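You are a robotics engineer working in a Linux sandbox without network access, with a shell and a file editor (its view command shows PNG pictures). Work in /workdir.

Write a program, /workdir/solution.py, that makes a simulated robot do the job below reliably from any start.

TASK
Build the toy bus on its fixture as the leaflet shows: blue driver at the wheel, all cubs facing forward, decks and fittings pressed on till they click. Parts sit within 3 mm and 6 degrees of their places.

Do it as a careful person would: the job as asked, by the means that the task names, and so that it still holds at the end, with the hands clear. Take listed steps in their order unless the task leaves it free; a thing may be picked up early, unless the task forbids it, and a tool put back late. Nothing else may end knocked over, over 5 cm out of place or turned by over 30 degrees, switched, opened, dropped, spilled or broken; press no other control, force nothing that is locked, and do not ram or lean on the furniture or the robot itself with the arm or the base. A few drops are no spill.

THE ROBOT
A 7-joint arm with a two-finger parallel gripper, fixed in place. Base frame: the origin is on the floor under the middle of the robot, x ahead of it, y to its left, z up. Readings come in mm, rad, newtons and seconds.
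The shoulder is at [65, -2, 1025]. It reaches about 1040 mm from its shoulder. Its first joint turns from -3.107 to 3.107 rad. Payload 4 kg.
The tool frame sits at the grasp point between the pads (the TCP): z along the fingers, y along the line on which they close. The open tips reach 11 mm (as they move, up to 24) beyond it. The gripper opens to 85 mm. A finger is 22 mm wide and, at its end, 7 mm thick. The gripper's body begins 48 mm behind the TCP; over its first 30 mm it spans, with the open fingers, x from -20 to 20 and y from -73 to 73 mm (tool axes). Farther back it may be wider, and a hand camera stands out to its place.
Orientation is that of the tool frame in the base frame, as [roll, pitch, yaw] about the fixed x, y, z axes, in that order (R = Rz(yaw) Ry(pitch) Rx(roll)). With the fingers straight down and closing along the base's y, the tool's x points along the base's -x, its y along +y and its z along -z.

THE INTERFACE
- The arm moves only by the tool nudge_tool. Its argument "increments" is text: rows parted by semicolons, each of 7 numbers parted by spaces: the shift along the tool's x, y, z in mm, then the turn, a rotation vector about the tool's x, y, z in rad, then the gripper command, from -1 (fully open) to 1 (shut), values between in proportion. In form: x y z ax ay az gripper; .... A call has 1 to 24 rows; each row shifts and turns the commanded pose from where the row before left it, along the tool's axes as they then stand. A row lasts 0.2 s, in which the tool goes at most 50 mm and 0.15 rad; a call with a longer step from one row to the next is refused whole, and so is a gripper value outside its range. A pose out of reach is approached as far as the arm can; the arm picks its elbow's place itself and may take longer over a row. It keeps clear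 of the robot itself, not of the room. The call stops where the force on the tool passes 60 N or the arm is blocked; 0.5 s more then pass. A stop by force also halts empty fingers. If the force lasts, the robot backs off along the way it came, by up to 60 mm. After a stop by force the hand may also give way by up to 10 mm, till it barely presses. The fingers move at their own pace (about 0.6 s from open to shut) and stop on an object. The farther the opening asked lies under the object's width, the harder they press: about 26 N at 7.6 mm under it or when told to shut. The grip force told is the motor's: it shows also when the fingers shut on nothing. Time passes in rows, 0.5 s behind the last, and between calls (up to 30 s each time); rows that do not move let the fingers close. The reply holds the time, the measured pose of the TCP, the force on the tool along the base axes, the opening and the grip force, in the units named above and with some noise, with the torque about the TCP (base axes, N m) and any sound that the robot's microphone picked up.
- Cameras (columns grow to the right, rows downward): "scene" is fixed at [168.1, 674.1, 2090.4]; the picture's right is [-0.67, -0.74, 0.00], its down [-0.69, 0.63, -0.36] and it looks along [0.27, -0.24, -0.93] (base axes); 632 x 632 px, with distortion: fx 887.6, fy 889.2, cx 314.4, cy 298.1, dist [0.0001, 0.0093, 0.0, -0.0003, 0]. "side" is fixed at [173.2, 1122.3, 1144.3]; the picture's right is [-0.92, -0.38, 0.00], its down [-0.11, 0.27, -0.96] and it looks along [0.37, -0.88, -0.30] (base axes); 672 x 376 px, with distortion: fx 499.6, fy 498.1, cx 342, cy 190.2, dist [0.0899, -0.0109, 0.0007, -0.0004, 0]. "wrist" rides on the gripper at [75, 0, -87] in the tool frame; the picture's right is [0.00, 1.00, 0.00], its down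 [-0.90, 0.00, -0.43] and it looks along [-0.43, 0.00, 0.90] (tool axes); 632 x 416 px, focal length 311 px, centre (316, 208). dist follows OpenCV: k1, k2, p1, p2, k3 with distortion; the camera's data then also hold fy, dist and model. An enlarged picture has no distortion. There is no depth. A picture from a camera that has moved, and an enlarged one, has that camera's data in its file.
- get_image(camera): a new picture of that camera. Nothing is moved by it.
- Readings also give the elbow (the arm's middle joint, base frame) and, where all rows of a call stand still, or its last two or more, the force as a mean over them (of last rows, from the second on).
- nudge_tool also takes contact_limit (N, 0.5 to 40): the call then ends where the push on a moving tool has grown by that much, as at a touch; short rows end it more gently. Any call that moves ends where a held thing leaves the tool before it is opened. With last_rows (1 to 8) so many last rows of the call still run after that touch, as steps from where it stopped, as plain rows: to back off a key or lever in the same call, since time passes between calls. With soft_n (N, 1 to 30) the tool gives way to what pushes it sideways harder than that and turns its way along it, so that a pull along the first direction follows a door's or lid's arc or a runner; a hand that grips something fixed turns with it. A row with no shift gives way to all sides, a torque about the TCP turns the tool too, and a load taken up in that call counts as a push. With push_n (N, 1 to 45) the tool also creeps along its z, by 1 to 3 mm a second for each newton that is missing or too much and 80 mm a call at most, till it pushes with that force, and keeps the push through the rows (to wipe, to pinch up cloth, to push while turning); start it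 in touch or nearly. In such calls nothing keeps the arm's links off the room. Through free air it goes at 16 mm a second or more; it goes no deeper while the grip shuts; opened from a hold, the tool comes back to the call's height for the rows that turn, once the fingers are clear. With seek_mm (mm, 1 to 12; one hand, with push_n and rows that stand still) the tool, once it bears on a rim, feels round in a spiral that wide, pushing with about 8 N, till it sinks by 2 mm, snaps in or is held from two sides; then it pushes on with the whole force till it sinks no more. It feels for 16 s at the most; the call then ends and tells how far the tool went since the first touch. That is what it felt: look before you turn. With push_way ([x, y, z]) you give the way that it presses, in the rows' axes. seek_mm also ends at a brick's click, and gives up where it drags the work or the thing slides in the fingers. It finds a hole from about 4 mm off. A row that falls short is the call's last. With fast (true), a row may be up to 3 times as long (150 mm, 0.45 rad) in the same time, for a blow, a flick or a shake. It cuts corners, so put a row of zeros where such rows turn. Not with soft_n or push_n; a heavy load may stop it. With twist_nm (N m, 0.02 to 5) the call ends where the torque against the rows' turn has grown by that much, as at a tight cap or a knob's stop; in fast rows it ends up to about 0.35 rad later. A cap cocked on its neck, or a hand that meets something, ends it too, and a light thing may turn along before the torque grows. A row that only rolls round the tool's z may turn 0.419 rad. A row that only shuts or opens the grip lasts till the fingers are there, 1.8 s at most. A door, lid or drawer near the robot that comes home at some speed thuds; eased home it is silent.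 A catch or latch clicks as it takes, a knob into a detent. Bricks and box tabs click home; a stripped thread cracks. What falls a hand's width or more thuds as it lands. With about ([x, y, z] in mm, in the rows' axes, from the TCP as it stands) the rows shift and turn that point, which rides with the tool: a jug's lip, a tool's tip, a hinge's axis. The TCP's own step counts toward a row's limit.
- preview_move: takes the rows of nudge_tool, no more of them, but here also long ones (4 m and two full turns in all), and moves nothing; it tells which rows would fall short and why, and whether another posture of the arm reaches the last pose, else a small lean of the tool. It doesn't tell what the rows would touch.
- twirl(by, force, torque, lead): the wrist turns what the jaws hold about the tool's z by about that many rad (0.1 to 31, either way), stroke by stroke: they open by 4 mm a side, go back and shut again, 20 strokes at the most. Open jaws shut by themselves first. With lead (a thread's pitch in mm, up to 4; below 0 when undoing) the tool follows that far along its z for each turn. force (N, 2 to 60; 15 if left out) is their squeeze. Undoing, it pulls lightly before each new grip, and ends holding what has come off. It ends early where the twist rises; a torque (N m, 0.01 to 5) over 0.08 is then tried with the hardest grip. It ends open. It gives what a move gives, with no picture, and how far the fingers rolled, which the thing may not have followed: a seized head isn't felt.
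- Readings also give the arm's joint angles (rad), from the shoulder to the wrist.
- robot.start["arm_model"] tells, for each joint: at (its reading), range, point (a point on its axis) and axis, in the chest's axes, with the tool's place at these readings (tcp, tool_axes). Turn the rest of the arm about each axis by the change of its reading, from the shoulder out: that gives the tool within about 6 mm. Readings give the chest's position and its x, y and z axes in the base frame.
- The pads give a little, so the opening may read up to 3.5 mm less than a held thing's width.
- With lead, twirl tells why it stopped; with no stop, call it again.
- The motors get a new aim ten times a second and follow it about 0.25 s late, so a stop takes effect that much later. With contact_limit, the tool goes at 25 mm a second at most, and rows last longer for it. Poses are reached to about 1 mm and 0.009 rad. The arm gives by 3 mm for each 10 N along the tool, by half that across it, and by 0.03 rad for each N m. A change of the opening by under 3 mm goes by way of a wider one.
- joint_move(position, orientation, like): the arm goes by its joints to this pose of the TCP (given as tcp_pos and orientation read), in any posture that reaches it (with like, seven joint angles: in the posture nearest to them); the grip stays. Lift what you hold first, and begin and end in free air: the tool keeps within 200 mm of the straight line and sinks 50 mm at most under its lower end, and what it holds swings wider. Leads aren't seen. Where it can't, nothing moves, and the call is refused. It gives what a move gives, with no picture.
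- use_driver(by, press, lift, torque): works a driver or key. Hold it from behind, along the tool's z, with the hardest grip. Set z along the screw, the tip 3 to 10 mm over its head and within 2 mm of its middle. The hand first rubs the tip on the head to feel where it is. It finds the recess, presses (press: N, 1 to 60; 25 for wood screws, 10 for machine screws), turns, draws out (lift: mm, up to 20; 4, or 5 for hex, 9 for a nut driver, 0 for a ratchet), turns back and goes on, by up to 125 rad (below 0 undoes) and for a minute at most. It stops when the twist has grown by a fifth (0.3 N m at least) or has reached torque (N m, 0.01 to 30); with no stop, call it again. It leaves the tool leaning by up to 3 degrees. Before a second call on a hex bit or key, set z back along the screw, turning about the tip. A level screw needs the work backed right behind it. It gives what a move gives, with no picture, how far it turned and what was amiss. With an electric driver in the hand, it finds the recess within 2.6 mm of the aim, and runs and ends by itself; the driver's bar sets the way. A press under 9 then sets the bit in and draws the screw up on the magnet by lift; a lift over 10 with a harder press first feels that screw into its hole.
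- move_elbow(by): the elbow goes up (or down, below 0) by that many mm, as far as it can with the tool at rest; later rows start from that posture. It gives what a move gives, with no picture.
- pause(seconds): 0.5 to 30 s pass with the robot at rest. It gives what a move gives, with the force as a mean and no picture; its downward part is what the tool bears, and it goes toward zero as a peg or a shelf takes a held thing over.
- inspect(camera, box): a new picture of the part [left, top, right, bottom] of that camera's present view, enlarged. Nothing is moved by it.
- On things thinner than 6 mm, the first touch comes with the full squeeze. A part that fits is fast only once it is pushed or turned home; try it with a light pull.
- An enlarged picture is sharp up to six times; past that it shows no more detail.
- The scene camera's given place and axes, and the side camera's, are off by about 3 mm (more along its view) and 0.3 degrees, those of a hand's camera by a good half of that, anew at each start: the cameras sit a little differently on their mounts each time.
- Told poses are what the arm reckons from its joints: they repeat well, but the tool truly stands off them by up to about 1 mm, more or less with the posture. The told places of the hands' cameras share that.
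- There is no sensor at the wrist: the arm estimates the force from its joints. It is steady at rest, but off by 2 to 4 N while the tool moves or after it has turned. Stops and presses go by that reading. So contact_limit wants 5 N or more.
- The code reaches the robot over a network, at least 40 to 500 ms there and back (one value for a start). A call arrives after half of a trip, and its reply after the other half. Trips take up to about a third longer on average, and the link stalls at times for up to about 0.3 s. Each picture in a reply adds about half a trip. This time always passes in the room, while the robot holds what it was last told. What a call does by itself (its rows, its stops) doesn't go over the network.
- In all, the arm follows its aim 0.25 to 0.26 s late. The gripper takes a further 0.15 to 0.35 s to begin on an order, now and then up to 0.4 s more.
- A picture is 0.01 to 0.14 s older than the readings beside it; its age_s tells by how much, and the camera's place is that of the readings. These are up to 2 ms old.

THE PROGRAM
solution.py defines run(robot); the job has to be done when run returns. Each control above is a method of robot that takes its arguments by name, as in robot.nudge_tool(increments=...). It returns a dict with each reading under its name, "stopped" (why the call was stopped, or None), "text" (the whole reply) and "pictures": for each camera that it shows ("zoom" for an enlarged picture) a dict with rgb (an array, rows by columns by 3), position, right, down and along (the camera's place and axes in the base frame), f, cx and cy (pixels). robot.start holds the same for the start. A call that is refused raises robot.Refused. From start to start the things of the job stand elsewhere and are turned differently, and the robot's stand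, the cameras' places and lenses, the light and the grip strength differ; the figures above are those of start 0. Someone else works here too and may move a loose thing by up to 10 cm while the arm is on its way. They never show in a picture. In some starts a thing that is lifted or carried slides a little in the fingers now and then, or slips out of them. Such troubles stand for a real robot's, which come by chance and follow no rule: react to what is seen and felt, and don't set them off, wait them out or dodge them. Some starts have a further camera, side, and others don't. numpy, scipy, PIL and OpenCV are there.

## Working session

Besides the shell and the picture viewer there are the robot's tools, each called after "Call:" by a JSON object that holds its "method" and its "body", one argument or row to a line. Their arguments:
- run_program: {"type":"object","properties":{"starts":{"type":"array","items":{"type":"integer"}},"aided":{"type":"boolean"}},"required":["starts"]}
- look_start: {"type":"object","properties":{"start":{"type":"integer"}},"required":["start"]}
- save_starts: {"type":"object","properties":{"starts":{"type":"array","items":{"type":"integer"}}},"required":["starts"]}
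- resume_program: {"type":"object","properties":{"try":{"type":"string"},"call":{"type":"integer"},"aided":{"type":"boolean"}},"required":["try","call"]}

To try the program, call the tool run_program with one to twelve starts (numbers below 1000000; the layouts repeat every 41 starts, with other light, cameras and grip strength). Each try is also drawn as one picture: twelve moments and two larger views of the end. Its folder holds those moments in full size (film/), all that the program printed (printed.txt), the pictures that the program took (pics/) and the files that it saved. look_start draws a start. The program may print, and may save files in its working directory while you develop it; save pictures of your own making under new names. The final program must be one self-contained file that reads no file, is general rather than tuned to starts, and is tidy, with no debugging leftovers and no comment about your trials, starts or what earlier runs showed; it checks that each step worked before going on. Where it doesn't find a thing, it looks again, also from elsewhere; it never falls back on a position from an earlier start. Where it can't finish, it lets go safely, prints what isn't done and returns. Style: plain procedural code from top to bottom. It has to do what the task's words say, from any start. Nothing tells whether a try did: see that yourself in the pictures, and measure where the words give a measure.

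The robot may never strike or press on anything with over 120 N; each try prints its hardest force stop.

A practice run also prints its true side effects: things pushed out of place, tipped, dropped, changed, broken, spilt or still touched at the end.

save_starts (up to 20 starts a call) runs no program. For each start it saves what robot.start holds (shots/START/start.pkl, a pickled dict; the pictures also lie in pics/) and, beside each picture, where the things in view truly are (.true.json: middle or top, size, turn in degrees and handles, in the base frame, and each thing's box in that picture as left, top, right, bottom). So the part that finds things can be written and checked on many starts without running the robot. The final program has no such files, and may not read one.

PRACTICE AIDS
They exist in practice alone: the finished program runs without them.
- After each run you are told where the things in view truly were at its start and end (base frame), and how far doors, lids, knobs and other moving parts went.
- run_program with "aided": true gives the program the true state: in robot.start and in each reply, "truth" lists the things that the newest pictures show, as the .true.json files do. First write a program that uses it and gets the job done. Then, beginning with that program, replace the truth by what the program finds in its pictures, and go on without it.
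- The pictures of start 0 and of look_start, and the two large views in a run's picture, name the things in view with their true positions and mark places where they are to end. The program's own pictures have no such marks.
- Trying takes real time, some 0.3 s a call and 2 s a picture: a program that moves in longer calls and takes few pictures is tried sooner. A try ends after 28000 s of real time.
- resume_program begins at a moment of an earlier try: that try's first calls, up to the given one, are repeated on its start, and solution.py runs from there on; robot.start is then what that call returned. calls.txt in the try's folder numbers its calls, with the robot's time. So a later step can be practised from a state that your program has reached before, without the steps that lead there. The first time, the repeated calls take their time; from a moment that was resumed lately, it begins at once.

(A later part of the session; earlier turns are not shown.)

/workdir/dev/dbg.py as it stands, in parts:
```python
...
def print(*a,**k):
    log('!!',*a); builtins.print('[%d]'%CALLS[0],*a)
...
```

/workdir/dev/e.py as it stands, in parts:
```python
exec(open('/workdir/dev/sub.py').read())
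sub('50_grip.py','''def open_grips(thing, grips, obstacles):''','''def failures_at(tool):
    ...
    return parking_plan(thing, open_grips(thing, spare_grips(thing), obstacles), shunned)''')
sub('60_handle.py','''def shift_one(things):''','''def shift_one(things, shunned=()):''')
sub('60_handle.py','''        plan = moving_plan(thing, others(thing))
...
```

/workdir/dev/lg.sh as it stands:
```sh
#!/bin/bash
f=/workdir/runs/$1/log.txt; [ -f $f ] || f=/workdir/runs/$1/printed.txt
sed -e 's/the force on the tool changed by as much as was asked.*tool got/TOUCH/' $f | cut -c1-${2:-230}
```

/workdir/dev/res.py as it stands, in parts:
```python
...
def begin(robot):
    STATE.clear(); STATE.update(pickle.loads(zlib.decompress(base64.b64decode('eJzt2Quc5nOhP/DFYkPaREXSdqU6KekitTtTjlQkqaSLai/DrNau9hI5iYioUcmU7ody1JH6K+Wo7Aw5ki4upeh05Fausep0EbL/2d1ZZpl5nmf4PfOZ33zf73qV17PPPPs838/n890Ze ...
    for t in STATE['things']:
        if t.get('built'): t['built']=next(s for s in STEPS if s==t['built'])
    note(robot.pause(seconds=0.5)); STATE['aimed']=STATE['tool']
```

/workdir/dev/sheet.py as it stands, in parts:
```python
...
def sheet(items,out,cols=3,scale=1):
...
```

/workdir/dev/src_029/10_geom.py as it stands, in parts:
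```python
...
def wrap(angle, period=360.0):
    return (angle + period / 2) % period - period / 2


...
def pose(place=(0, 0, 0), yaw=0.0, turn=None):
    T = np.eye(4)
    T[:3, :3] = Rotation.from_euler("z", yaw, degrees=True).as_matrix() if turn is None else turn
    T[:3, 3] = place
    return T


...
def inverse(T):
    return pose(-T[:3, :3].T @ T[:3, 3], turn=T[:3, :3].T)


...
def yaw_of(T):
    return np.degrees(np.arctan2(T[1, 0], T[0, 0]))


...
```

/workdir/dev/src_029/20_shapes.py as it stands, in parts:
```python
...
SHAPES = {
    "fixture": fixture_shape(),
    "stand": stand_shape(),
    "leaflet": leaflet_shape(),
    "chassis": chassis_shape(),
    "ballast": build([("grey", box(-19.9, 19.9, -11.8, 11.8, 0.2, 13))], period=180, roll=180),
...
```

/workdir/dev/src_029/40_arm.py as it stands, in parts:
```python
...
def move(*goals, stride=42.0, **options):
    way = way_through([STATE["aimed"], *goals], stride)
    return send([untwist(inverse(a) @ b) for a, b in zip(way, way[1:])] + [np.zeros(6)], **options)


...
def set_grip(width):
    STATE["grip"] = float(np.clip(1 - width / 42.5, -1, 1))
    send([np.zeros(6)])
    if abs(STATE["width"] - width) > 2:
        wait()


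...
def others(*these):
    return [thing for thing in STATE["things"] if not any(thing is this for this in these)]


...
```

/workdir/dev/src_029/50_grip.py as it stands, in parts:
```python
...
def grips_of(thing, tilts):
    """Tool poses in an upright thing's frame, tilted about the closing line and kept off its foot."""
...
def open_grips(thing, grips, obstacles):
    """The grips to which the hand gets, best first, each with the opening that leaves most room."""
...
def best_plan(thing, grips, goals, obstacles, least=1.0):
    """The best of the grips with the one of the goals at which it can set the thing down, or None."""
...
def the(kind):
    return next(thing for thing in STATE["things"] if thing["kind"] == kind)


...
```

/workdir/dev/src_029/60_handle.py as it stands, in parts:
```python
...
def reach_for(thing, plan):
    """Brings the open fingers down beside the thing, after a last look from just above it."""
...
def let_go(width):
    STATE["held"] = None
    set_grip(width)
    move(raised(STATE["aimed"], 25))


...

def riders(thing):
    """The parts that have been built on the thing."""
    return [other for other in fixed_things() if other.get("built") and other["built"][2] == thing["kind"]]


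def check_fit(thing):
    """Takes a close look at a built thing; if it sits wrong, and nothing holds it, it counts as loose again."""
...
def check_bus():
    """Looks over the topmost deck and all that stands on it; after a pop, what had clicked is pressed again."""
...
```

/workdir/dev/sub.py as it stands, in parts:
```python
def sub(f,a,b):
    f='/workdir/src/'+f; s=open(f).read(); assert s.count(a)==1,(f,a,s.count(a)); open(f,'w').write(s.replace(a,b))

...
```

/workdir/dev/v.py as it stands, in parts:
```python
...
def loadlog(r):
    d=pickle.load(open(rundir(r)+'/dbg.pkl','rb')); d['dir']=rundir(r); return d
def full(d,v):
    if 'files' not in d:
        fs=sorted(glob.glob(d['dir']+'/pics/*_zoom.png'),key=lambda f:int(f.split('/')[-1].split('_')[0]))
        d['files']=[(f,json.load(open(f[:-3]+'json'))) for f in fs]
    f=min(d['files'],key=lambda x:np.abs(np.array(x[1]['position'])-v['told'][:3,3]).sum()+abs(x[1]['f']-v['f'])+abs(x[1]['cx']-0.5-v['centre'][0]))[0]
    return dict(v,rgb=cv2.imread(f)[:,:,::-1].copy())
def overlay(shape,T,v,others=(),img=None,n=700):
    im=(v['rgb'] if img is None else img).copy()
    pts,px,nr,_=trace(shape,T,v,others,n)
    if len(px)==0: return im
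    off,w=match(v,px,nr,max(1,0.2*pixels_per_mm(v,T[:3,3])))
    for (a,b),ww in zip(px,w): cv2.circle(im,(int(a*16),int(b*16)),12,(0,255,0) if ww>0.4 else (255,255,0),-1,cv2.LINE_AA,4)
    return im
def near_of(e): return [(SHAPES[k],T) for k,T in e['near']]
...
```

```bash
cd /workdir; dev/lg.sh 029_start98 | grep -v move_elbow | awk '/STEP 5 /,/STEP 6 /'; echo; dev/lg.sh 029_start97 | grep -v move_elbow | awk '/STEP 9 /,/RECOVER/';  echo; dev/lg.sh 029_start107 | grep -v move_elbow | awk '/STEP 17 /,/Setback/'; echo; grep -H SLID runs/02[4679]_*/log.txt runs/019_*/log.txt | wc -l; for f in runs/019_*/log.txt runs/02[4679]_*/log.txt; do grep -B1 -A6 SLID $f | grep -E "SLID|check_fit|Setback|in_hand" | tr -s ' ' | awk -v f=$(basename $(dirname $f)) '/SLID/{printf "\n%s %s %s", f, prev, $0; next} /check_fit|Setback/{printf " => %s",$0} {prev=$3}' ; done | cut -c1-190
```

```text
STEP 5 ('steering wheel', None, 'lower deck', (41, 0, 30)) call 292 t=578 cpu 79
  fit[298] look_over steering wheel a=0.71 d= [ 0.92  0.55  0.5  -0.   -0.   -0.89]
  pick steering wheel [539.81 250.65 741.1 ] yaw 58.3 lean 0 tilt 0 w 19.0 31.0 room 6.0 to [649.93 198.64 795.1 ] lean 0 
  fit[304] reach_for steering wheel a=0.81 d= [-0.4   0.1   0.    0.    0.    0.09]
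  fit[309] in_hand steering wheel a=0.72 d= [ 0.35 -0.08 -0.41 -0.   -0.88 -0.  ]
  held w=18.8 f=23.1
  fit[312] in_hand steering wheel a=0.84 d= [ 0.01  0.06 -0.11  0.   -0.12 -0.  ]
    [316]  heard: snap | stopped in row 18: TOUCH tcp [649.5 198.7 827.8] w 18.8 
  pressed 9: off [ 0.09  0.06 -1.2 ] F [ 0.  -0.9  1.8]
  fit[323] check_fit steering wheel a=0.76 d= [ 0.23  0.11  0.21 -0.12 -0.02 21.79]
STEP 6 ('cub', 'green', 'lower deck', (-52, 0, 18)) call 323 t=632 cpu 84

STEP 9 ('bonnet', None, 'lower deck', (68.5, 0, 30)) call 382 t=695 cpu 78
  fit[388] look_over bonnet a=0.67 d= [ 0.06 -0.2   0.07 -0.   -0.    0.  ]
  pick bonnet [700.47 281.03 741.02] yaw -3.5 lean 0 tilt 0 w 47.9 59.9 room 6.0 to [549.3  221.58 795.32] lean 0 
  fit[395] reach_for bonnet a=0.69 d= [ 0.23 -0.01 -0.    0.    0.   -0.02]
  fit[400] in_hand bonnet a=0.64 d= [ 0.05 -0.02  0.29  0.    0.47 -0.  ]
  held w=48.1 f=36.0
  fit[403] in_hand bonnet a=0.71 d= [ 0.62 -0.    0.22  0.   -6.27 -0.  ]
  SLID [ 2.39 -0.    0.    0.   -6.27 -0.  ]
    [407]  stopped in row 17: TOUCH tcp [549.3 227.6 823.4] w 48.1 
  pressed 9: off [-0.02  0.64  1.56] F [-1.1 -0.6  0.7]
    [408]  stopped in row 7: TOUCH tcp [549.7 227.2 823.2] w 48.1 
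  pressed 16: off [0.38 0.24 1.36] F [-0.7  0.5  1.8]
  fit[410] in_hand bonnet a=0.71 d= [ 0.11 -0.   -0.14  0.    0.04  0.  ]
    [414]  stopped in row 16: TOUCH tcp [549.9 227.3 823.3] w 48.1 
  pressed 9: off [0.58 0.34 1.46] F [-1.  -0.7  0.6]
    [415]  stopped in row 7: TOUCH tcp [549.7 227.  822.9] w 48.1 
  pressed 16: off [0.38 0.04 1.06] F [1.  0.5 1.8]
!! Setback: the bonnet doesn't go into its place
RECOVER call 416 holding True 48.1

STEP 17 ('cub', 'orange', 'upper deck', (-39, 0, 4)) call 607 t=1081 cpu 116
  fit[613] look_over cub a=0.64 d= [-0.15  0.39  0.23 -0.   -0.    0.16]
  pick cub [663.72 103.66 740.7 ] yaw 108.5 lean 0 tilt 0 w 25.2 37.2 room 5.7 to [550.29 245.84 841.  ] lean 0 {'blue': 0.0, 'green': 0.0, 'orange': 1.67}
  fit[620] reach_for cub a=0.73 d= [-0.2   0.1   0.   -0.   -0.    0.03]
  fit[625] in_hand cub a=0.43 d= [ 0.39 -0.16  0.17  0.    0.05 -0.  ]
  held w=25.3 f=37.9
  fit[630] in_hand cub a=0.61 d= [-0.09 -0.2   0.38  1.12  0.74 -3.54]
  SLID [-0.33  0.18  0.43  1.12  0.74 -3.54]
    [634]  stopped in row 18: TOUCH tcp [550.3 245.5 882.1] w 25.3 
  pressed 9: off [ 0.18 -0.54 -0.44] F [ 0.  -3.6  0.9]
  fit[641] check_fit cub a=0.63 d= [-0.39  0.28  0.25  0.35 -0.19 -4.14]
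  fit[641] FREE check_fit cub a=0.63 d= [-0.35  0.26  0.26  0.23 -0.36 -4.13]
     lean 0 bottom 100.5
!! Setback: the cub doesn't sit right

115

019_start43 wheel  SLID [ 0.43 -0.04 -0.11 -0. -3.34 0. ] =>  fit[179] check_fit wheel set a=0.69 d= [ 0.89 0.1 0.09 -0. -0.14 -0.12]
019_start43 wheel  SLID [ 0.37 -0.03 0.02 0. -3.96 -0. ] =>  fit[211] check_fit wheel set a=0.66 d= [ 0.01 0.02 -0.03 1.55 -0.06 -0.06]
019_start44 wheel  SLID [ 0.55 -0.03 -0.1 0. -3.74 -0. ] =>  fit[123] check_fit wheel set a=0.75 d= [-0.34 0.04 0.3 1.17 0.13 0.09]
019_start45 windscreen  SLID [ 0.95 0.01 2.53 -0. -1.1 0. ] =>  fit[648] check_fit windscreen a=0.69 d= [ 0.63 -0.22 -0.73 -0.13 -0.14 -0.21]
019_start46 wheel  SLID [ 0.38 0. -0.05 -0. -3.32 0. ] =>  fit[116] check_fit wheel set a=0.67 d= [ 0.34 -0.26 0.19 -0.56 0.11 0.11]
019_start46 steering  SLID [ -0.99 0.09 0.5 0.27 0.53 -24.52] =>  fit[224] check_fit steering wheel a=0.84 d= [ 0.04 -0.06 0.8 -0.28 -0.28 0.4 ]
019_start46 pillar  SLID [-0.29 -0. 2.04 0. 0.5 0. ] =>  fit[519] check_fit pillar a=0.62 d= [ 0.03 0.29 0.99 0.06 -0.04 6.54]
019_start46 cub  SLID [-0.85 0.25 -2.1 1.69 0.03 -2.38] =>  fit[700] check_fit cub a=0.52 d= [ 0.58 -0.54 1.02 0.27 0.21 -2.16]
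019_start48 wheel  SLID [-0.38 -0.01 4.48 0. 6.6 -0. ] =>  fit[147] check_fit wheel set a=0.74 d= [0.73 0.17 0.3 0.69 0.01 0.11]
019_start48 lower  SLID [0.19 0. 1.91 0. 0.72 0. ] =>  fit[223] check_fit lower deck a=0.65 d= [-0.13 -0.21 0.1 -0.36 -0.47 0.22]
019_start48 steering  SLID [ 0.11 0.12 -0.94 0.23 -0.23 27.49] =>  fit[252] check_fit steering wheel a=0.80 d= [-0.12 -0.3 0.42 -0.12 0.11 0.23]
019_start48 pillar  SLID [-0.29 0.02 2.65 0. 0.32 0. ] =>  fit[433] check_fit pillar a=0.55 d= [ 0.63 0.3 0.85 -0.01 0.01 3.58]
019_start50 flower  SLID [-0.86 -0.03 2.61 0. 0.27 -0. ] =>  fit[555] check_fit flower a=0.59 d= [ 0.49 0.5 0.04 0.24 -0.55 0.4 ]
019_start50 upper  SLID [-1.36 0.02 3.47 -0. -0.79 0. ] =>  fit[723] check_fit upper deck a=0.70 d= [ 0.13 -0.09 0.04 0.37 0.44 -0.1 ]
019_start50 windscreen  SLID [-0.98 -0.12 3.34 -0. 0.53 0. ] =>  fit[754] check_fit windscreen a=0.66 d= [ 0.36 0.02 -0.7 0.05 -0.42 -0.16]
019_start50 cub  SLID [ 0.78 0.4 -3.57 2.59 -0.65 -2.53] =>  fit[784] check_fit cub a=0.62 d= [-0.3 -0.11 0.33 0.61 -0.06 -1.84]
019_start53 cub  SLID [ 0.47 -0.04 -0.91 0.59 -1.92 -3.22] =>  fit[347] check_fit cub a=0.58 d= [ 0.14 -0.16 1.02 0.84 0.11 -1.76]
019_start53 pillar  SLID [-1.01 0.18 2.89 0. 0.73 0. ] =>  fit[530] check_fit pillar a=0.60 d= [ 0.5 0.22 1.12 0.14 -0.02 -0.34]
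019_start55 chassis  SLID [-0.03 -0.19 4.17 -0. -0.72 -0. ] =>  fit[58] check_fit chassis a=0.59 d= [-0.19 -0.32 0.37 0.08 -0.37 0.04]
019_start57 wheel  SLID [ 0.36 0. -0.07 -0. -3.5 -0. ] =>  fit[126] check_fit wheel set a=0.77 d= [ 0.16 -0.05 0.34 -0.2 0.15 -0.02]
019_start61 wheel  SLID [ 0.29 0.02 -0.01 -0. -3.9 -0. ] =>  fit[123] check_fit wheel set a=0.75 d= [-0.42 -0.28 0.23 -0.16 -0.04 0.11]
024_start102 wheel  SLID [ 0.36 -0.01 -0.12 0. -3.79 -0. ] =>  fit[122] check_fit wheel set a=0.75 d= [ 0.6 0.22 0.42 -1.41 0.06 0.03]
024_start102 wheel  SLIDE upper deck [703.42 605.19 743.56] [704.51 43.57 781.06 0. -0. -32. ] [699.32 43.43 781.78 0. -0. -16. ] 19
024_start102 wheel  SLIDE upper deck [704.46 605.03 740.61] [703.93 44.76 778.3 0. -0. -30. ] [699.98 44.76 778.79 0. -0. -14. ] 19
024_start102 wheel  SLIDE upper deck [702.95 603.43 740.61] [704.8 42.3 777.89 0. 0. -34. ] [703.86 42.02 778.84 0. -0. -17. ] 19
024_start102 wheel  SLIDE upper deck [702.91 603.45 740.61] [702.08 45.91 778.47 0. -0. -28. ] [699.32 46.05 778.71 0. -0. -12. ] 19
024_start102 wheel  SLIDE upper deck [697.91 598.17 740.61] [708.95 41.21 777.89 0. -0. -34. ] [700.72 40.84 778.78 0. -0. -22. ] 15
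024_start102 wheel  SLIDE upper deck [693.8 592.96 740.61] [704.14 43.43 778.39 0. -0. -29. ] [703.92 43.29 778.83 0. -0. -16. ] 15
024_start42 wheel  SLID [ 0.39 -0.03 -0.03 0. -3.3 -0. ] =>  fit[150] check_fit wheel set a=0.74 d= [ 0.84 -0.45 0.44 -0.13 0.04 -0.1 ]
024_start42 lower  SLID [ 0.16 -0.05 2.8 0. 1.32 0. ] =>  fit[202] check_fit lower deck a=0.58 d= [ 0.21 -0.06 -0.31 -0.25 -0.25 -0.13]
024_start42 upper  SLID [ 0.67 -0.06 0.71 -0. 0.32 0. ] =>  fit[555] check_fit upper deck a=0.72 d= [0.44 0.27 0.3 0.04 0.22 0.04]
024_start49 wheel  SLID [ 0.39 -0. -0.01 0. -3.29 -0. ]
024_start49 wheel  SLID [ 0.22 -0.02 4.1 0. -5.59 -0. ] =>  fit[160] check_fit wheel set a=0.73 d= [ 0.24 -0.28 0.36 -0.14 0.21 0.1 ]
024_start49 lower  SLID [ 0.11 -0.02 2.52 0. 0.85 -0. ] =>  fit[204] check_fit lower deck a=0.55 d= [ 0.18 0.13 0.04 -0.06 -0.28 -0.11]
024_start49 lower  SLIDE upper deck [688.77 529.09 739.89] [701.76 40.45 778.1 0. -0. -21. ] [702.32 40.8 777.73 0. -0. -5. ] 19
024_start49 lower  SLIDE upper deck [688.77 529.49 740.29] [700.99 39. 778.51 0. -0. -20. ] [701.8 39.17 778.06 -0. -0. -4. ] 19
024_start49 lower  SLIDE upper deck [688.95 529.61 740.29] [703.83 41.91 778.47 0. -0. -22. ] [698.39 42.44 778.23 0. -0. -7. ] 19
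024_start49 lower  SLIDE upper deck [689.88 529.82 756.95] [700.66 43.18 779.04 0. -0. -24. ] [697.86 44.05 778.77 -0. -0. -5. ] 23 => !! Setback: the upper deck offers no grip
024_start49 the  SLIDE upper deck [689.63 529.34 739.69] [701.64 37.59 777.93 0. -0. -19. ] [696.94 37.59 777.46 0. -0. -4. ] 19 => !! Setback: the upper deck offers no grip
024_start51 wheel  SLID [ 0.39 -0.03 -0.1 0. -3.31 0. ] =>  fit[119] check_fit wheel set a=0.69 d= [ 0.05 0.12 0.53 0.87 0.05 -0.11]
024_start51 wheel  SLID [ 0.39 -0.02 0.04 0. -3.28 -0. ] =>  fit[153] check_fit wheel set a=0.76 d= [-0.38 0.09 0.53 1.37 0.05 0.17]
024_start51 lower  SLID [-1.39 -0.02 1.29 -0. 0. 0. ] =>  fit[200] check_fit lower deck a=0.60 d= [ 0.1 0.32 -0.13 -0.32 0.17 0.05]
024_start52 lower  SLID [-0.27 -0. 4.31 0. 2.56 0. ] =>  fit[227] check_fit lower deck a=0.53 d= [-0.02 0.23 -0.45 -0.45 -0.11 0.14]
024_start52 lower  SLIDE upper deck [722.97 501.23 740.14] [704.2 37.42 778.31 0. -0. -22. ] [698.47 37.54 778.31 0. -0. -14. ] 11
024_start54 wheel  SLID [-0.06 -0.02 2.36 0. -4.46 -0. ] =>  fit[145] check_fit wheel set a=0.74 d= [ 0.38 -0.54 -0.44 -0.25 0.09 -0.01]
024_start56 ballast  SLID [-0.27 -0.09 2.39 0. -0.63 -0. ] =>  fit[134] check_fit ballast a=0.82 d= [ 0.69 -0.58 0.09 -0.2 -0.5 0.2 ]
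024_start59 wheel  SLID [ 0.48 -0.03 -0.19 0. -4.23 -0. ] =>  fit[123] check_fit wheel set a=0.77 d= [ 0.24 0.18 0.07 1.47 -0.05 0.05]
024_start59 lower  SLID [ 0.24 0.01 2.11 0. 1.06 -0. ] =>  fit[203] check_fit lower deck a=0.68 d= [-0.04 0.05 -0.26 -0.25 -0.04 -0.15]
024_start59 lower  SLIDE upper deck [669.93 452.48 740.08] [698.19 36.94 778.15 0. -0. -11. ] [700.19 37.03 777.7 0. -0. -2. ] 11
024_start59 lower  SLIDE upper deck [673.34 453.49 740.48] [701.18 38.43 778.58 0. -0. -12. ] [697.25 38.43 778.25 0. -0. -4. ] 11
024_start59 lower  SLIDE upper deck [673.5 453.44 740.48] [702.6 35.22 778.53 0. -0. -10. ] [698.96 34.98 778.1 0. -0. -2. ] 11
024_start59 lower  SLIDE upper deck [667.12 448.84 740.48] [698.97 39.89 778.58 0. -0. -12. ] [700.87 40. 778.18 0. -0. -3. ] 11
024_start59 lower  SLIDE upper deck [664.96 448.27 740.48] [701.03 38.55 778.53 -0. -0. -10. ] [697.47 38.22 778.1 0. -0. -2. ] 11
024_start59 lower  SLIDE upper deck [665.09 448.35 740.48] [698.16 33.73 778.5 0. -0. -9. ] [701.06 33.05 777.92 0. -0. -0. ] 11 => !! Setback: the upper deck offers no grip
024_start62 wheel  SLID [ 0.48 -0.02 -0.14 0. -3.31 0. ] =>  fit[117] check_fit wheel set a=0.76 d= [-0.08 0.41 0.31 0.08 0.21 -0.11]
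024_start95 wheel  SLID [ 0.25 0.01 0.07 0. -3.31 -0. ] =>  fit[123] check_fit wheel set a=0.75 d= [-0.17 -0.01 0.39 -1.59 0.04 0.49]
024_start95 lower  SLID [-3.24 0.12 13.52 -0. 3.37 0. ] =>  fit[198] check_fit lower deck a=0.67 d= [-0.24 0.02 0.07 -0.18 -0.02 0.21]
024_start95 windscreen  SLID [ 1.26 0. 3.95 -0. -3.54 -0. ] =>  fit[582] check_fit windscreen a=0.72 d= [ 0.13 0.41 0.05 -0.12 -0. 0.33]
024_start95 cub  SLID [ 0.51 0.24 -0.84 2.03 -0.77 9.15] =>  fit[614] check_fit cub a=0.67 d= [-0.07 -0.59 0.54 0.42 -0.12 -1.03]
026_start100 wheel  SLID [ 0.4 -0.03 -0.07 0. -3.51 -0. ] =>  fit[132] check_fit wheel set a=0.75 d= [0.67 0.02 0.06 1. 0.1 0.23]
026_start100 lower  SLID [ 0.23 -0.02 1.92 0. 0.68 0. ] =>  fit[210] check_fit lower deck a=0.65 d= [-0.41 -0.09 -0.02 -0.6 -0.31 -0.23]
026_start101 lower  SLID [ 0.13 0.05 2.13 -0. 0.51 -0. ] =>  fit[206] check_fit lower deck a=0.58 d= [-0.1 0. -0.54 -0.36 -0.36 0.38]
026_start101 pillar  SLID [ 0.27 -0.12 1.56 -0. -0.26 0. ] =>  fit[454] check_fit pillar a=0.68 d= [-0.02 0.05 0.52 0.04 0.04 0.26]
026_start101 pillar  SLID [0.04 0.1 1.72 0. 0.17 0. ] =>  fit[547] check_fit pillar a=0.63 d= [ 0.04 -0.19 0.47 0.04 -0.14 -0.64]
026_start136 lower  SLID [-0.01 -0.08 2.43 0. 0.77 0. ] =>  fit[315] check_fit lower deck a=0.54 d= [ 0.19 0.08 -0.41 -0.32 -0.68 0.04]
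026_start136 upper  SLID [-1.4 -0.05 3.17 0. -2.67 -0. ] =>  fit[685] check_fit upper deck a=0.66 d= [-0.47 0.24 0.06 0.06 0.05 -0.11]
026_start136 cub  SLID [-0.27 0.4 -1.65 2.3 0.27 -0.73] =>  fit[814] check_fit cub a=0.63 d= [-0.14 0.4 0.69 0.11 -0.05 -1.03]
026_start143 bonnet  SLID [-4.1 -0.11 2.22 -0. 7.4 0. ]
026_start63 wheel  SLID [ 0.33 0.01 0.02 -0. -3.6 -0. ] =>  fit[135] check_fit wheel set a=0.73 d= [ 0.42 -0.06 0.8 0.54 0.07 0.07]
026_start63 cub  SLID [-0.14 0.21 -0.28 1. 0.69 4.69] =>  fit[543] check_fit cub a=0.66 d= [-0.18 0.68 0.89 0.57 -0.25 0.05]
026_start82 wheel  SLID [ 0.39 -0.01 -0.02 0. -3.29 0. ] =>  fit[157] check_fit wheel set a=0.73 d= [-0.06 0.12 -0. -0.21 0.14 -0.21]
026_start84 wheel  SLID [ 0.48 -0. -0.09 0. -3.91 -0. ] =>  fit[131] check_fit wheel set a=0.74 d= [ 0.58 -0.41 -0.34 -0.02 0.08 0.02]
026_start84 lower  SLID [ 0.38 -0.04 1.88 0. 1.02 -0. ] =>  fit[264] check_fit lower deck a=0.62 d= [ 0.04 -0.24 -0.19 -0.21 -1.42 0.03]
026_start84 cub  SLID [ 0.27 0.13 -1.09 0.36 0.01 -13.63] =>  fit[798] check_fit cub a=0.68 d= [-0.16 -0.03 0.32 -0.13 0.03 1.01]
026_start87 wheel  SLID [ 0.33 -0. -0.09 0. -3.61 -0. ] =>  fit[125] check_fit wheel set a=0.75 d= [ 1. -0.08 0.13 -1.26 0.05 -0.06]
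026_start87 wheel  SLID [ 0.41 -0.03 -0.03 0. -3.31 -0. ] =>  fit[159] check_fit wheel set a=0.70 d= [0.4 0.24 0.06 0.04 0.07 0.08]
026_start90 wheel  SLID [ 0.33 0. -0.07 -0. -3.77 -0. ] =>  fit[126] check_fit wheel set a=0.74 d= [ 0.28 0.07 0.31 -1.51 -0.02 0.01]
026_start90 bonnet  SLID [ 2.41 -0.01 0.83 0. -6.4 -0. ] =>  fit[386] check_fit bonnet a=0.72 d= [ 0.58 -0.62 -0.03 1.21 -1.57 0.36]
026_start93 wheel  SLID [ 0.37 -0.01 0.08 -0. -3.57 0. ] =>  fit[161] check_fit wheel set a=0.70 d= [-0.63 0.01 0.37 -1.31 -0.1 -0.14]
026_start93 lower  SLID [ 0.16 -0.01 2.07 -0. 0.78 -0. ] =>  fit[204] check_fit lower deck a=0.64 d= [-0.21 -0.37 -0.13 -0.25 -0.57 -0.04]
027_start64 wheel  SLID [ 0.49 -0.01 1.66 0. -3.46 -0. ] =>  fit[161] check_fit wheel set a=0.76 d= [ 0.41 -0.07 0.25 -0.3 -0.06 0.52]
027_start65 cub  SLID [-0.02 -0.4 -1.92 -2.12 -0.67 2.31] =>  fit[366] check_fit cub a=0.66 d= [-0.95 0.36 0.48 0.69 0.25 0.89]
027_start66 wheel  SLID [ 0.43 -0.02 -0.03 0. -3.8 -0. ] =>  fit[124] check_fit wheel set a=0.71 d= [-0.21 0.24 0.5 0.19 -0.03 0.04]
027_start67 flower  SLID [-0.05 -0.17 0.14 -0.8 -0.17 3.08] =>  fit[413] check_fit flower a=0.55 d= [-0.24 -0.25 0.44 -0.43 -0.18 2.53]
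027_start69 wheel  SLID [ 0.28 0. -0. -0. -3.78 -0. ] =>  fit[154] check_fit wheel set a=0.76 d= [-0. 0.16 0.7 -1.32 0.08 0.03]
027_start69 bonnet  SLID [-1.33 -0.01 2.62 0. 2.64 -0. ] =>  fit[366] check_fit bonnet a=0.70 d= [-0.32 0.12 0.82 1.18 -0.2 0.46]
027_start69 cub  SLID [-0.51 0.11 -0.62 0.36 0.6 15.81] =>  fit[693] check_fit cub a=0.71 d= [0.37 0.19 1.07 0.29 0.05 0.27]
027_start83 wheel  SLID [ 0.27 0.01 -0.14 0. -3.44 -0. ] =>  fit[121] check_fit wheel set a=0.75 d= [0.92 0.39 0.52 0.2 0.01 0.19]
027_start83 wheel  SLID [ 0.36 -0.03 -0.02 0. -3.42 -0. ] =>  fit[155] check_fit wheel set a=0.77 d= [0.67 0.07 0.43 0.02 0.06 0.06]
027_start86 cub  SLID [-0.14 0.37 0.19 1.6 0.13 -2.6 ] =>  fit[704] check_fit cub a=0.60 d= [ 0.83 -0.32 0.35 0.34 -0.03 -2.7 ]
027_start88 lower  SLID [-0.48 0. 3.42 0. 2.06 -0. ] =>  fit[207] check_fit lower deck a=0.64 d= [-0.05 -0.18 -0.25 -0.2 -0.4 -0.08]
027_start89 cub  SLID [ 1.09 -0.32 -2.99 -1.18 0.3 0.19] =>  fit[300] check_fit cub a=0.62 d= [ 0.81 -0.71 0.44 0.36 0.21 0.02]
027_start89 windscreen  SLID [ 0.82 -0.03 1.87 -0. -0.93 -0. ] =>  fit[599] check_fit windscreen a=0.65 d= [-0.4 0.31 -0.07 -0.1 -0.15 0.43]
027_start89 cub  SLID [-0.33 -0.54 -3.72 -2.92 -0.06 -2.47] =>  fit[661] check_fit cub a=0.62 d= [-0.33 -0.78 0.65 0.34 -0.18 -1.92]
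027_start91 lower  SLID [-0.43 -0.09 1.47 0. 0.03 -0. ] =>  fit[205] check_fit lower deck a=0.61 d= [ 0.21 0.36 -0.11 0.05 -0.39 0.01]
027_start91 cub  SLID [-0.15 0.03 -0.63 -0.24 -0.12 6.61] =>  fit[350] check_fit cub a=0.59 d= [ 0.16 -1.05 0.33 0.4 -0. 0.5 ]
027_start91 windscreen  SLID [ 0.4 -0.01 3.58 -0. -0.06 -0. ] =>  fit[684] check_fit windscreen a=0.67 d= [-0.06 -0.03 -0.61 -0. -0.16 -0.22]
027_start92 lower  SLID [ 0.13 0.02 2.54 0. 0.97 -0. ] =>  fit[205] check_fit lower deck a=0.58 d= [-0.13 -0.14 -0.11 -0.23 0.16 0.11]
029_start103 lower  SLID [0.13 0.01 1.89 0. 0.95 0. ] =>  fit[218] check_fit lower deck a=0.69 d= [-0.26 -0. 0.21 -0.22 -0.07 -0.11]
029_start104 wheel  SLID [ 0.43 -0. -0.07 -0. -4.26 -0. ] =>  fit[126] check_fit wheel set a=0.74 d= [-0.79 -0.06 -0.01 -1.57 -0.06 -0.08]
029_start105 wheel  SLID [-0.33 -0.03 5.71 0. -0.11 -0. ] =>  fit[159] check_fit wheel set a=0.54 d= [-0.71 0.6 0.05 0.2 0.58 0.04]
029_start106 lower  SLID [-0.04 0.08 4.4 0. 1.22 -0. ] =>  fit[206] check_fit lower deck a=0.49 d= [ 0.28 0.28 -0.6 -0.36 -1.85 0.11]
029_start106 cub  SLID [ 0.12 0.48 -1.11 2.15 -0.36 -1. ] =>  fit[665] check_fit cub a=0.62 d= [ 0.24 -0.42 0.99 0.53 -0.16 -0.94]
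029_start107 lower  SLID [ 0.29 -0.08 1.99 -0. 0.69 0. ] =>  fit[204] check_fit lower deck a=0.61 d= [-0.42 -0.09 -0.41 -0.17 -0.09 -0.11]
029_start107 cub  SLID [-0.33 0.18 0.43 1.12 0.74 -3.54] =>  fit[641] check_fit cub a=0.63 d= [-0.39 0.28 0.25 0.35 -0.19 -4.14] =>  fit[641] FREE check_fit cub a=0.63 d= [-0.35 0.26 0.26 0.
029_start110 lower  SLID [ 1. -0.22 0.55 -0. -0.74 -0. ] =>  fit[205] check_fit lower deck a=0.62 d= [-0.05 -0.03 -0.1 -0.07 -0.62 0.31]
029_start96 wheel  SLID [ 0.5 0. 0. -0. -3.74 -0. ] =>  fit[156] check_fit wheel set a=0.75 d= [-0.11 0.09 0.2 -0.16 0.32 0.24]
029_start96 cub  SLID [ 0.28 -0.23 -1.19 -1.82 -1.19 -1.45] =>  fit[301] check_fit cub a=0.67 d= [ 0.87 0.28 0.84 0.25 -0.15 0.51]
029_start96 upper  SLID [-0.86 -0. 5.01 0. 1.31 -0. ] =>  fit[673] check_fit upper deck a=0.78 d= [-0.51 -0.03 0.54 0.2 0.06 -0.14]
029_start97 bonnet  SLID [ 2.39 -0. 0. 0. -6.27 -0. ]
029_start98 lower  SLID [ 0.04 0.05 1.4 -0. 0.3 0. ] =>  fit[292] check_fit lower deck a=0.60 d= [-0.3 0.37 0.26 -0.63 -0.17 -0.01]
029_start98 bonnet  SLID [ 2.98 -0.01 0.21 -0. -7.37 -0. ] =>  fit[512] check_fit bonnet a=0.71 d= [ 0.45 0.17 -0.04 0.74 -0.51 0.34]
029_start99 lower  SLID [ 0.11 0.03 3. 0. 1.03 -0. ] =>  fit[215] check_fit lower deck a=0.51 d= [ 0.07 0.01 -0.36 -0.47 -1.56 0.45]
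029_start99 cub  SLID [-0.04 0.04 -0.89 1.02 0.59 12.95] =>  fit[276] check_fit cub a=0.63 d= [0.44 0.01 0.59 0.43 0.02 0.08]
029_start99 bonnet  SLID [ 1.83 -0.04 0.86 -0. -5.01 0. ] =>  fit[372] check_fit bonnet a=0.71 d= [-0.09 -0.03 -0.16 0.71 -0.01 0.24]
```

```bash
cd /workdir && cat > dev/x5.py <<'E'
exec(open('/workdir/dev/lib1.py').read())
it=[]
for r,calls in [('029_start97',(400,403)),('029_start98',(None,)),('026_start143',(358,362)),('029_start99',(None,)),('029_start107',(625,630))]:
    d=loadlog(r)
    es=[e for e in d['log'] if e['who']=='in_hand' and (e['views'][0]['call'] in calls or (calls==(None,) and e['kind']=='bonnet'))][:2]
    for e in es:
        v=full(d,e['views'][0]); it.append(('%s %d %.2f'%(r,v['call'],e['a']),overlay(SHAPES[e['kind']],e['T'],v,near_of(e),n=250)))
d=loadlog('029_start98')
for e in d['log']:
    if e['kind']=='steering wheel' and e['who'] in('check_fit',):
        for v in e['views']: it.append(('98 wheel',overlay(SHAPES[e['kind']],e['T'],full(d,v),near_of(e),n=250)))
sheet(it,'/workdir/dev/m1.png',4,0.75)
E
python3 dev/x5.py
```

```text
(no output)
```

View /workdir/dev/m1.png

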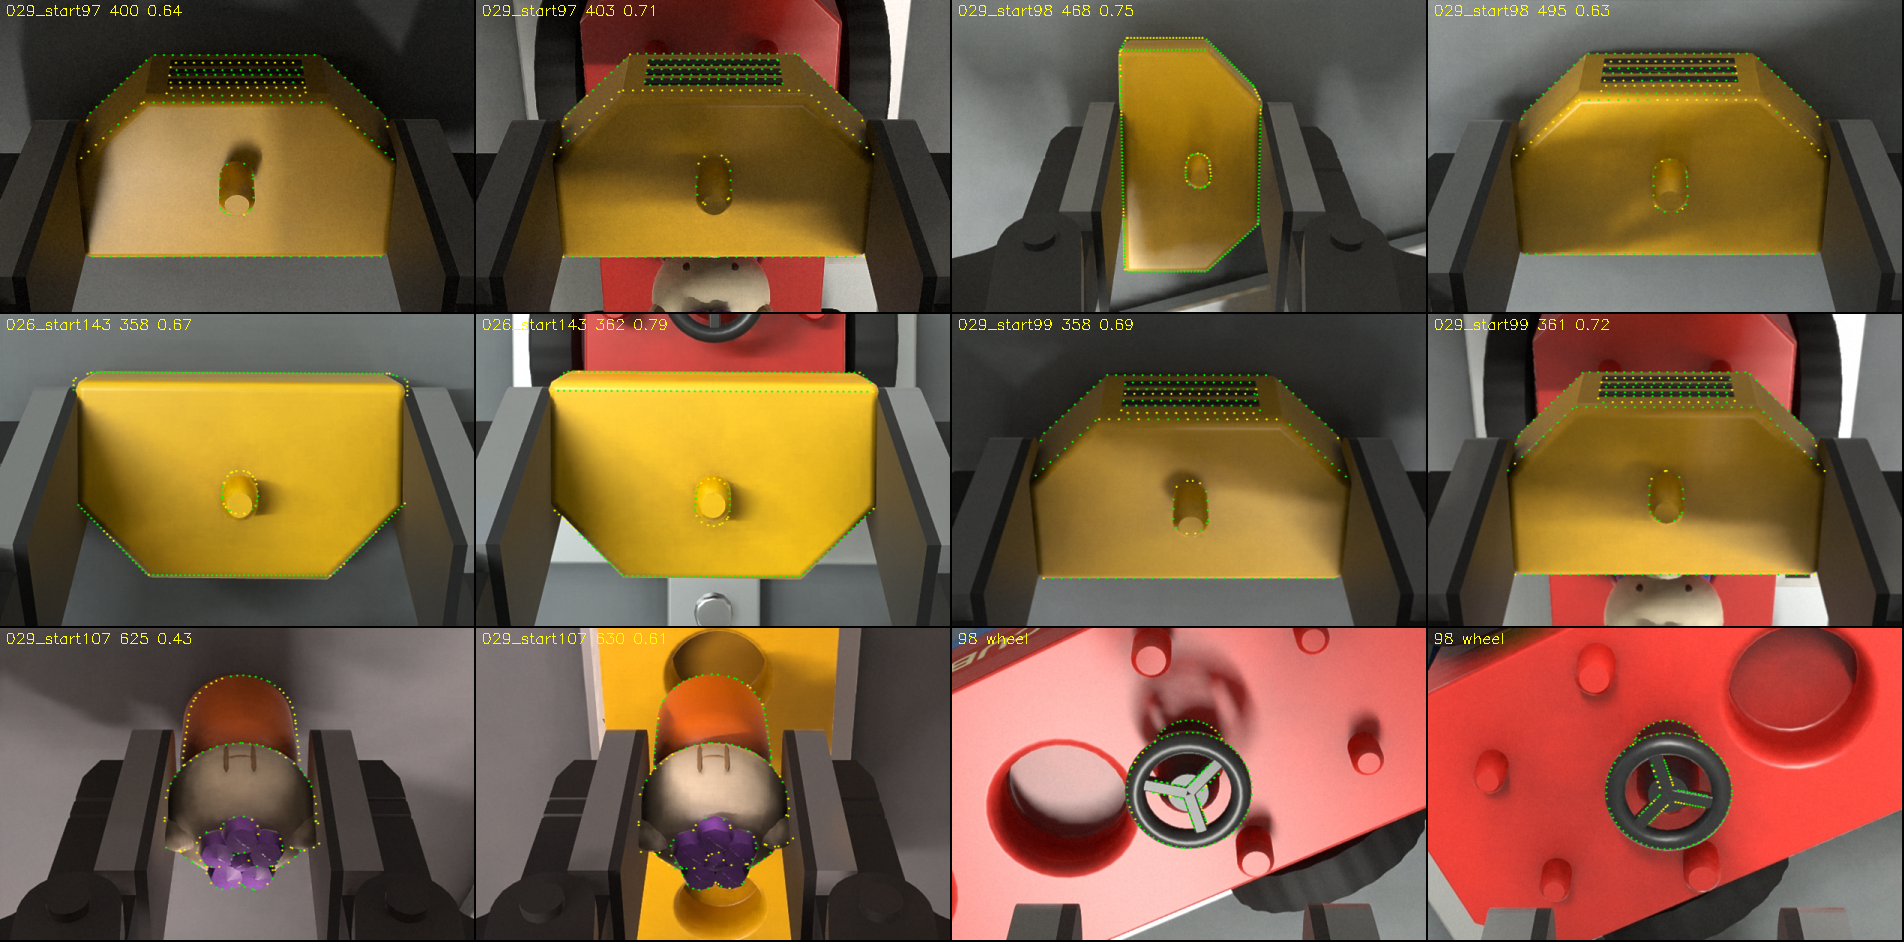

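```bash
cd /workdir && python3 - <<'E'
exec(open('/workdir/dev/sub.py').read())
sub('60_handle.py','''def riders(thing):''','''def turn_on_peg(thing):
    """Grips a round part that sits turned on its peg, and turns it into its place."""
    goal = thing["T"] @ pose(yaw=wrap(yaw_of(thing["place"]) - yaw_of(thing["T"]), SHAPES[thing["kind"]]["period"]))
    plan = best_plan(thing, open_grips(thing, grips_of(thing, range(-24, 25, 12)), others(thing)), [goal], others(thing))
    if plan:
        reach_for(thing, plan)
        set_grip(plan["width"] - 14)
        move(*[thing["T"] @ pose(yaw=yaw) @ plan["pose"] for yaw in np.linspace(0, yaw_of(inverse(thing["T"]) @ goal), 12)], twist_nm=0.5)
        let_go(plan["opening"])


def riders(thing):''')
E
cat > dev/body.py <<'E'
def run(robot):
    begin(robot)
    thing=the('steering wheel')
    thing['T']=thing['T']@pose(yaw=21.8)
    turn_on_peg(thing)
    thing['T']=thing['place']
    check_fit(thing)
    check_bus()
    builtins.print('\n'.join(TEXT))
E
python3 dev/mkres.py 029_start98 323 dev/body.py && dev/mk.sh dev/res.py dev/dbg.py
```

```text
resume at call 323
```

Call:
{"method": "resume_program", "body": {
  "try": "029_start98",
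  "call": 323
}}

```text
start 98: the program ran to its end; ended at 684 s after 30 calls; force stops 0; side effects: none; picture: runs/030_start98/film.png
truly, at the start (base frame, mm): bus chassis middle [495.0, 559.0, 750.0], turned 137.0 degrees; ballast weight middle [560.0, 172.0, 746.0], turned 72.0 degrees; wheel set middle [565.0, 36.0, 763.0], turned -90.0 degrees; wheel set middle [565.0, -26.0, 763.0], turned -90.0 degrees; windscreen middle [462.0, 267.0, 755.0], turned -75.0 degrees; blue driver cub middle [800.0, 249.0, 761.0], turned -108.0 degrees; green passenger cub middle [714.0, 244.0, 761.0], turned 18.0 degrees; green passenger cub middle [755.0, 152.0, 761.0], turned -147.0 degrees; orange passenger cub middle [624.0, 113.0, 761.0], turned -34.0 degrees; orange passenger cub middle [725.0, -3.0, 761.0], turned -109.0 degrees; orange passenger cub middle [883.0, -49.0, 761.0], turned 95.0 degrees; lower deck middle [643.0, 554.0, 759.0], turned 104.0 degrees; steering wheel middle [540.0, 251.0, 748.0], turned 179.0 degrees; deck pillar middle [761.0, -103.0, 765.0], turned -173.0 degrees; deck pillar middle [806.0, -88.0, 765.0], turned -101.0 degrees; deck pillar middle [725.0, 85.0, 765.0], turned 52.0 degrees
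truly, at the end (base frame, mm): bus chassis middle [650.0, 240.0, 766.0], turned -90.0 degrees; ballast weight middle [651.0, 240.0, 770.0], turned 90.0 degrees; wheel set middle [651.0, 292.0, 771.0], turned -90.0 degrees; wheel set middle [649.0, 187.0, 771.0], turned 90.0 degrees; windscreen middle [462.0, 267.0, 755.0], turned -75.0 degrees; blue driver cub middle [800.0, 249.0, 761.0], turned -108.0 degrees; green passenger cub middle [714.0, 244.0, 761.0], turned 18.0 degrees; green passenger cub middle [755.0, 152.0, 761.0], turned -147.0 degrees; orange passenger cub middle [624.0, 113.0, 761.0], turned -34.0 degrees; orange passenger cub middle [725.0, -3.0, 761.0], turned -109.0 degrees; orange passenger cub middle [883.0, -49.0, 761.0], turned 95.0 degrees; lower deck middle [650.0, 240.0, 783.0], turned -90.0 degrees; steering wheel middle [650.0, 199.0, 802.0], turned 150.0 degrees; deck pillar middle [761.0, -103.0, 765.0], turned -173.0 degrees; deck pillar middle [806.0, -88.0, 765.0], turned -101.0 degrees; deck pillar middle [725.0, 85.0, 765.0], turned 52.0 degrees
    [3] move_elbow out of reach, approached as far as the arm can: row 1 tcp [650.  199.  882.1] w 31.2 [ 0.19  0.9  -0.32  1.02  0.26  1.25  2.21]
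  fit[5] reach_for steering wheel a=0.78 d= [-0.28  0.13  0.    0.   -0.    0.07]
    [15] move_elbow out of reach, approached as far as the arm can: row 1 tcp [650.5 198.9 881.9] w 30.8 [ 0.42  0.89  0.24  1.02 -0.19  1.26 -0.67]
  fit[18] check_fit steering wheel a=0.84 d= [ 0.06  0.06  0.39 -0.05  0.05  0.4 ]
 check_bus call 18
    [19] move_elbow out of reach, approached as far as the arm can: row 1 tcp [649.7 198.6 882.5] w 30.8 [ 0.14  0.93 -0.45  1.01  0.37  1.28  2.15]
    [22] move_elbow out of reach, approached as far as the arm can: row 1 tcp [649.8 239.9 886.7] w 30.8 [ 0.22  0.96 -0.44  0.92  0.37  1.33  2.17]
  fit[25] check_fit lower deck a=0.69 d= [-0.2  -0.15  0.13  0.04 -0.07 -0.11]
[30] END pics 7 t=684 cpu 4
```

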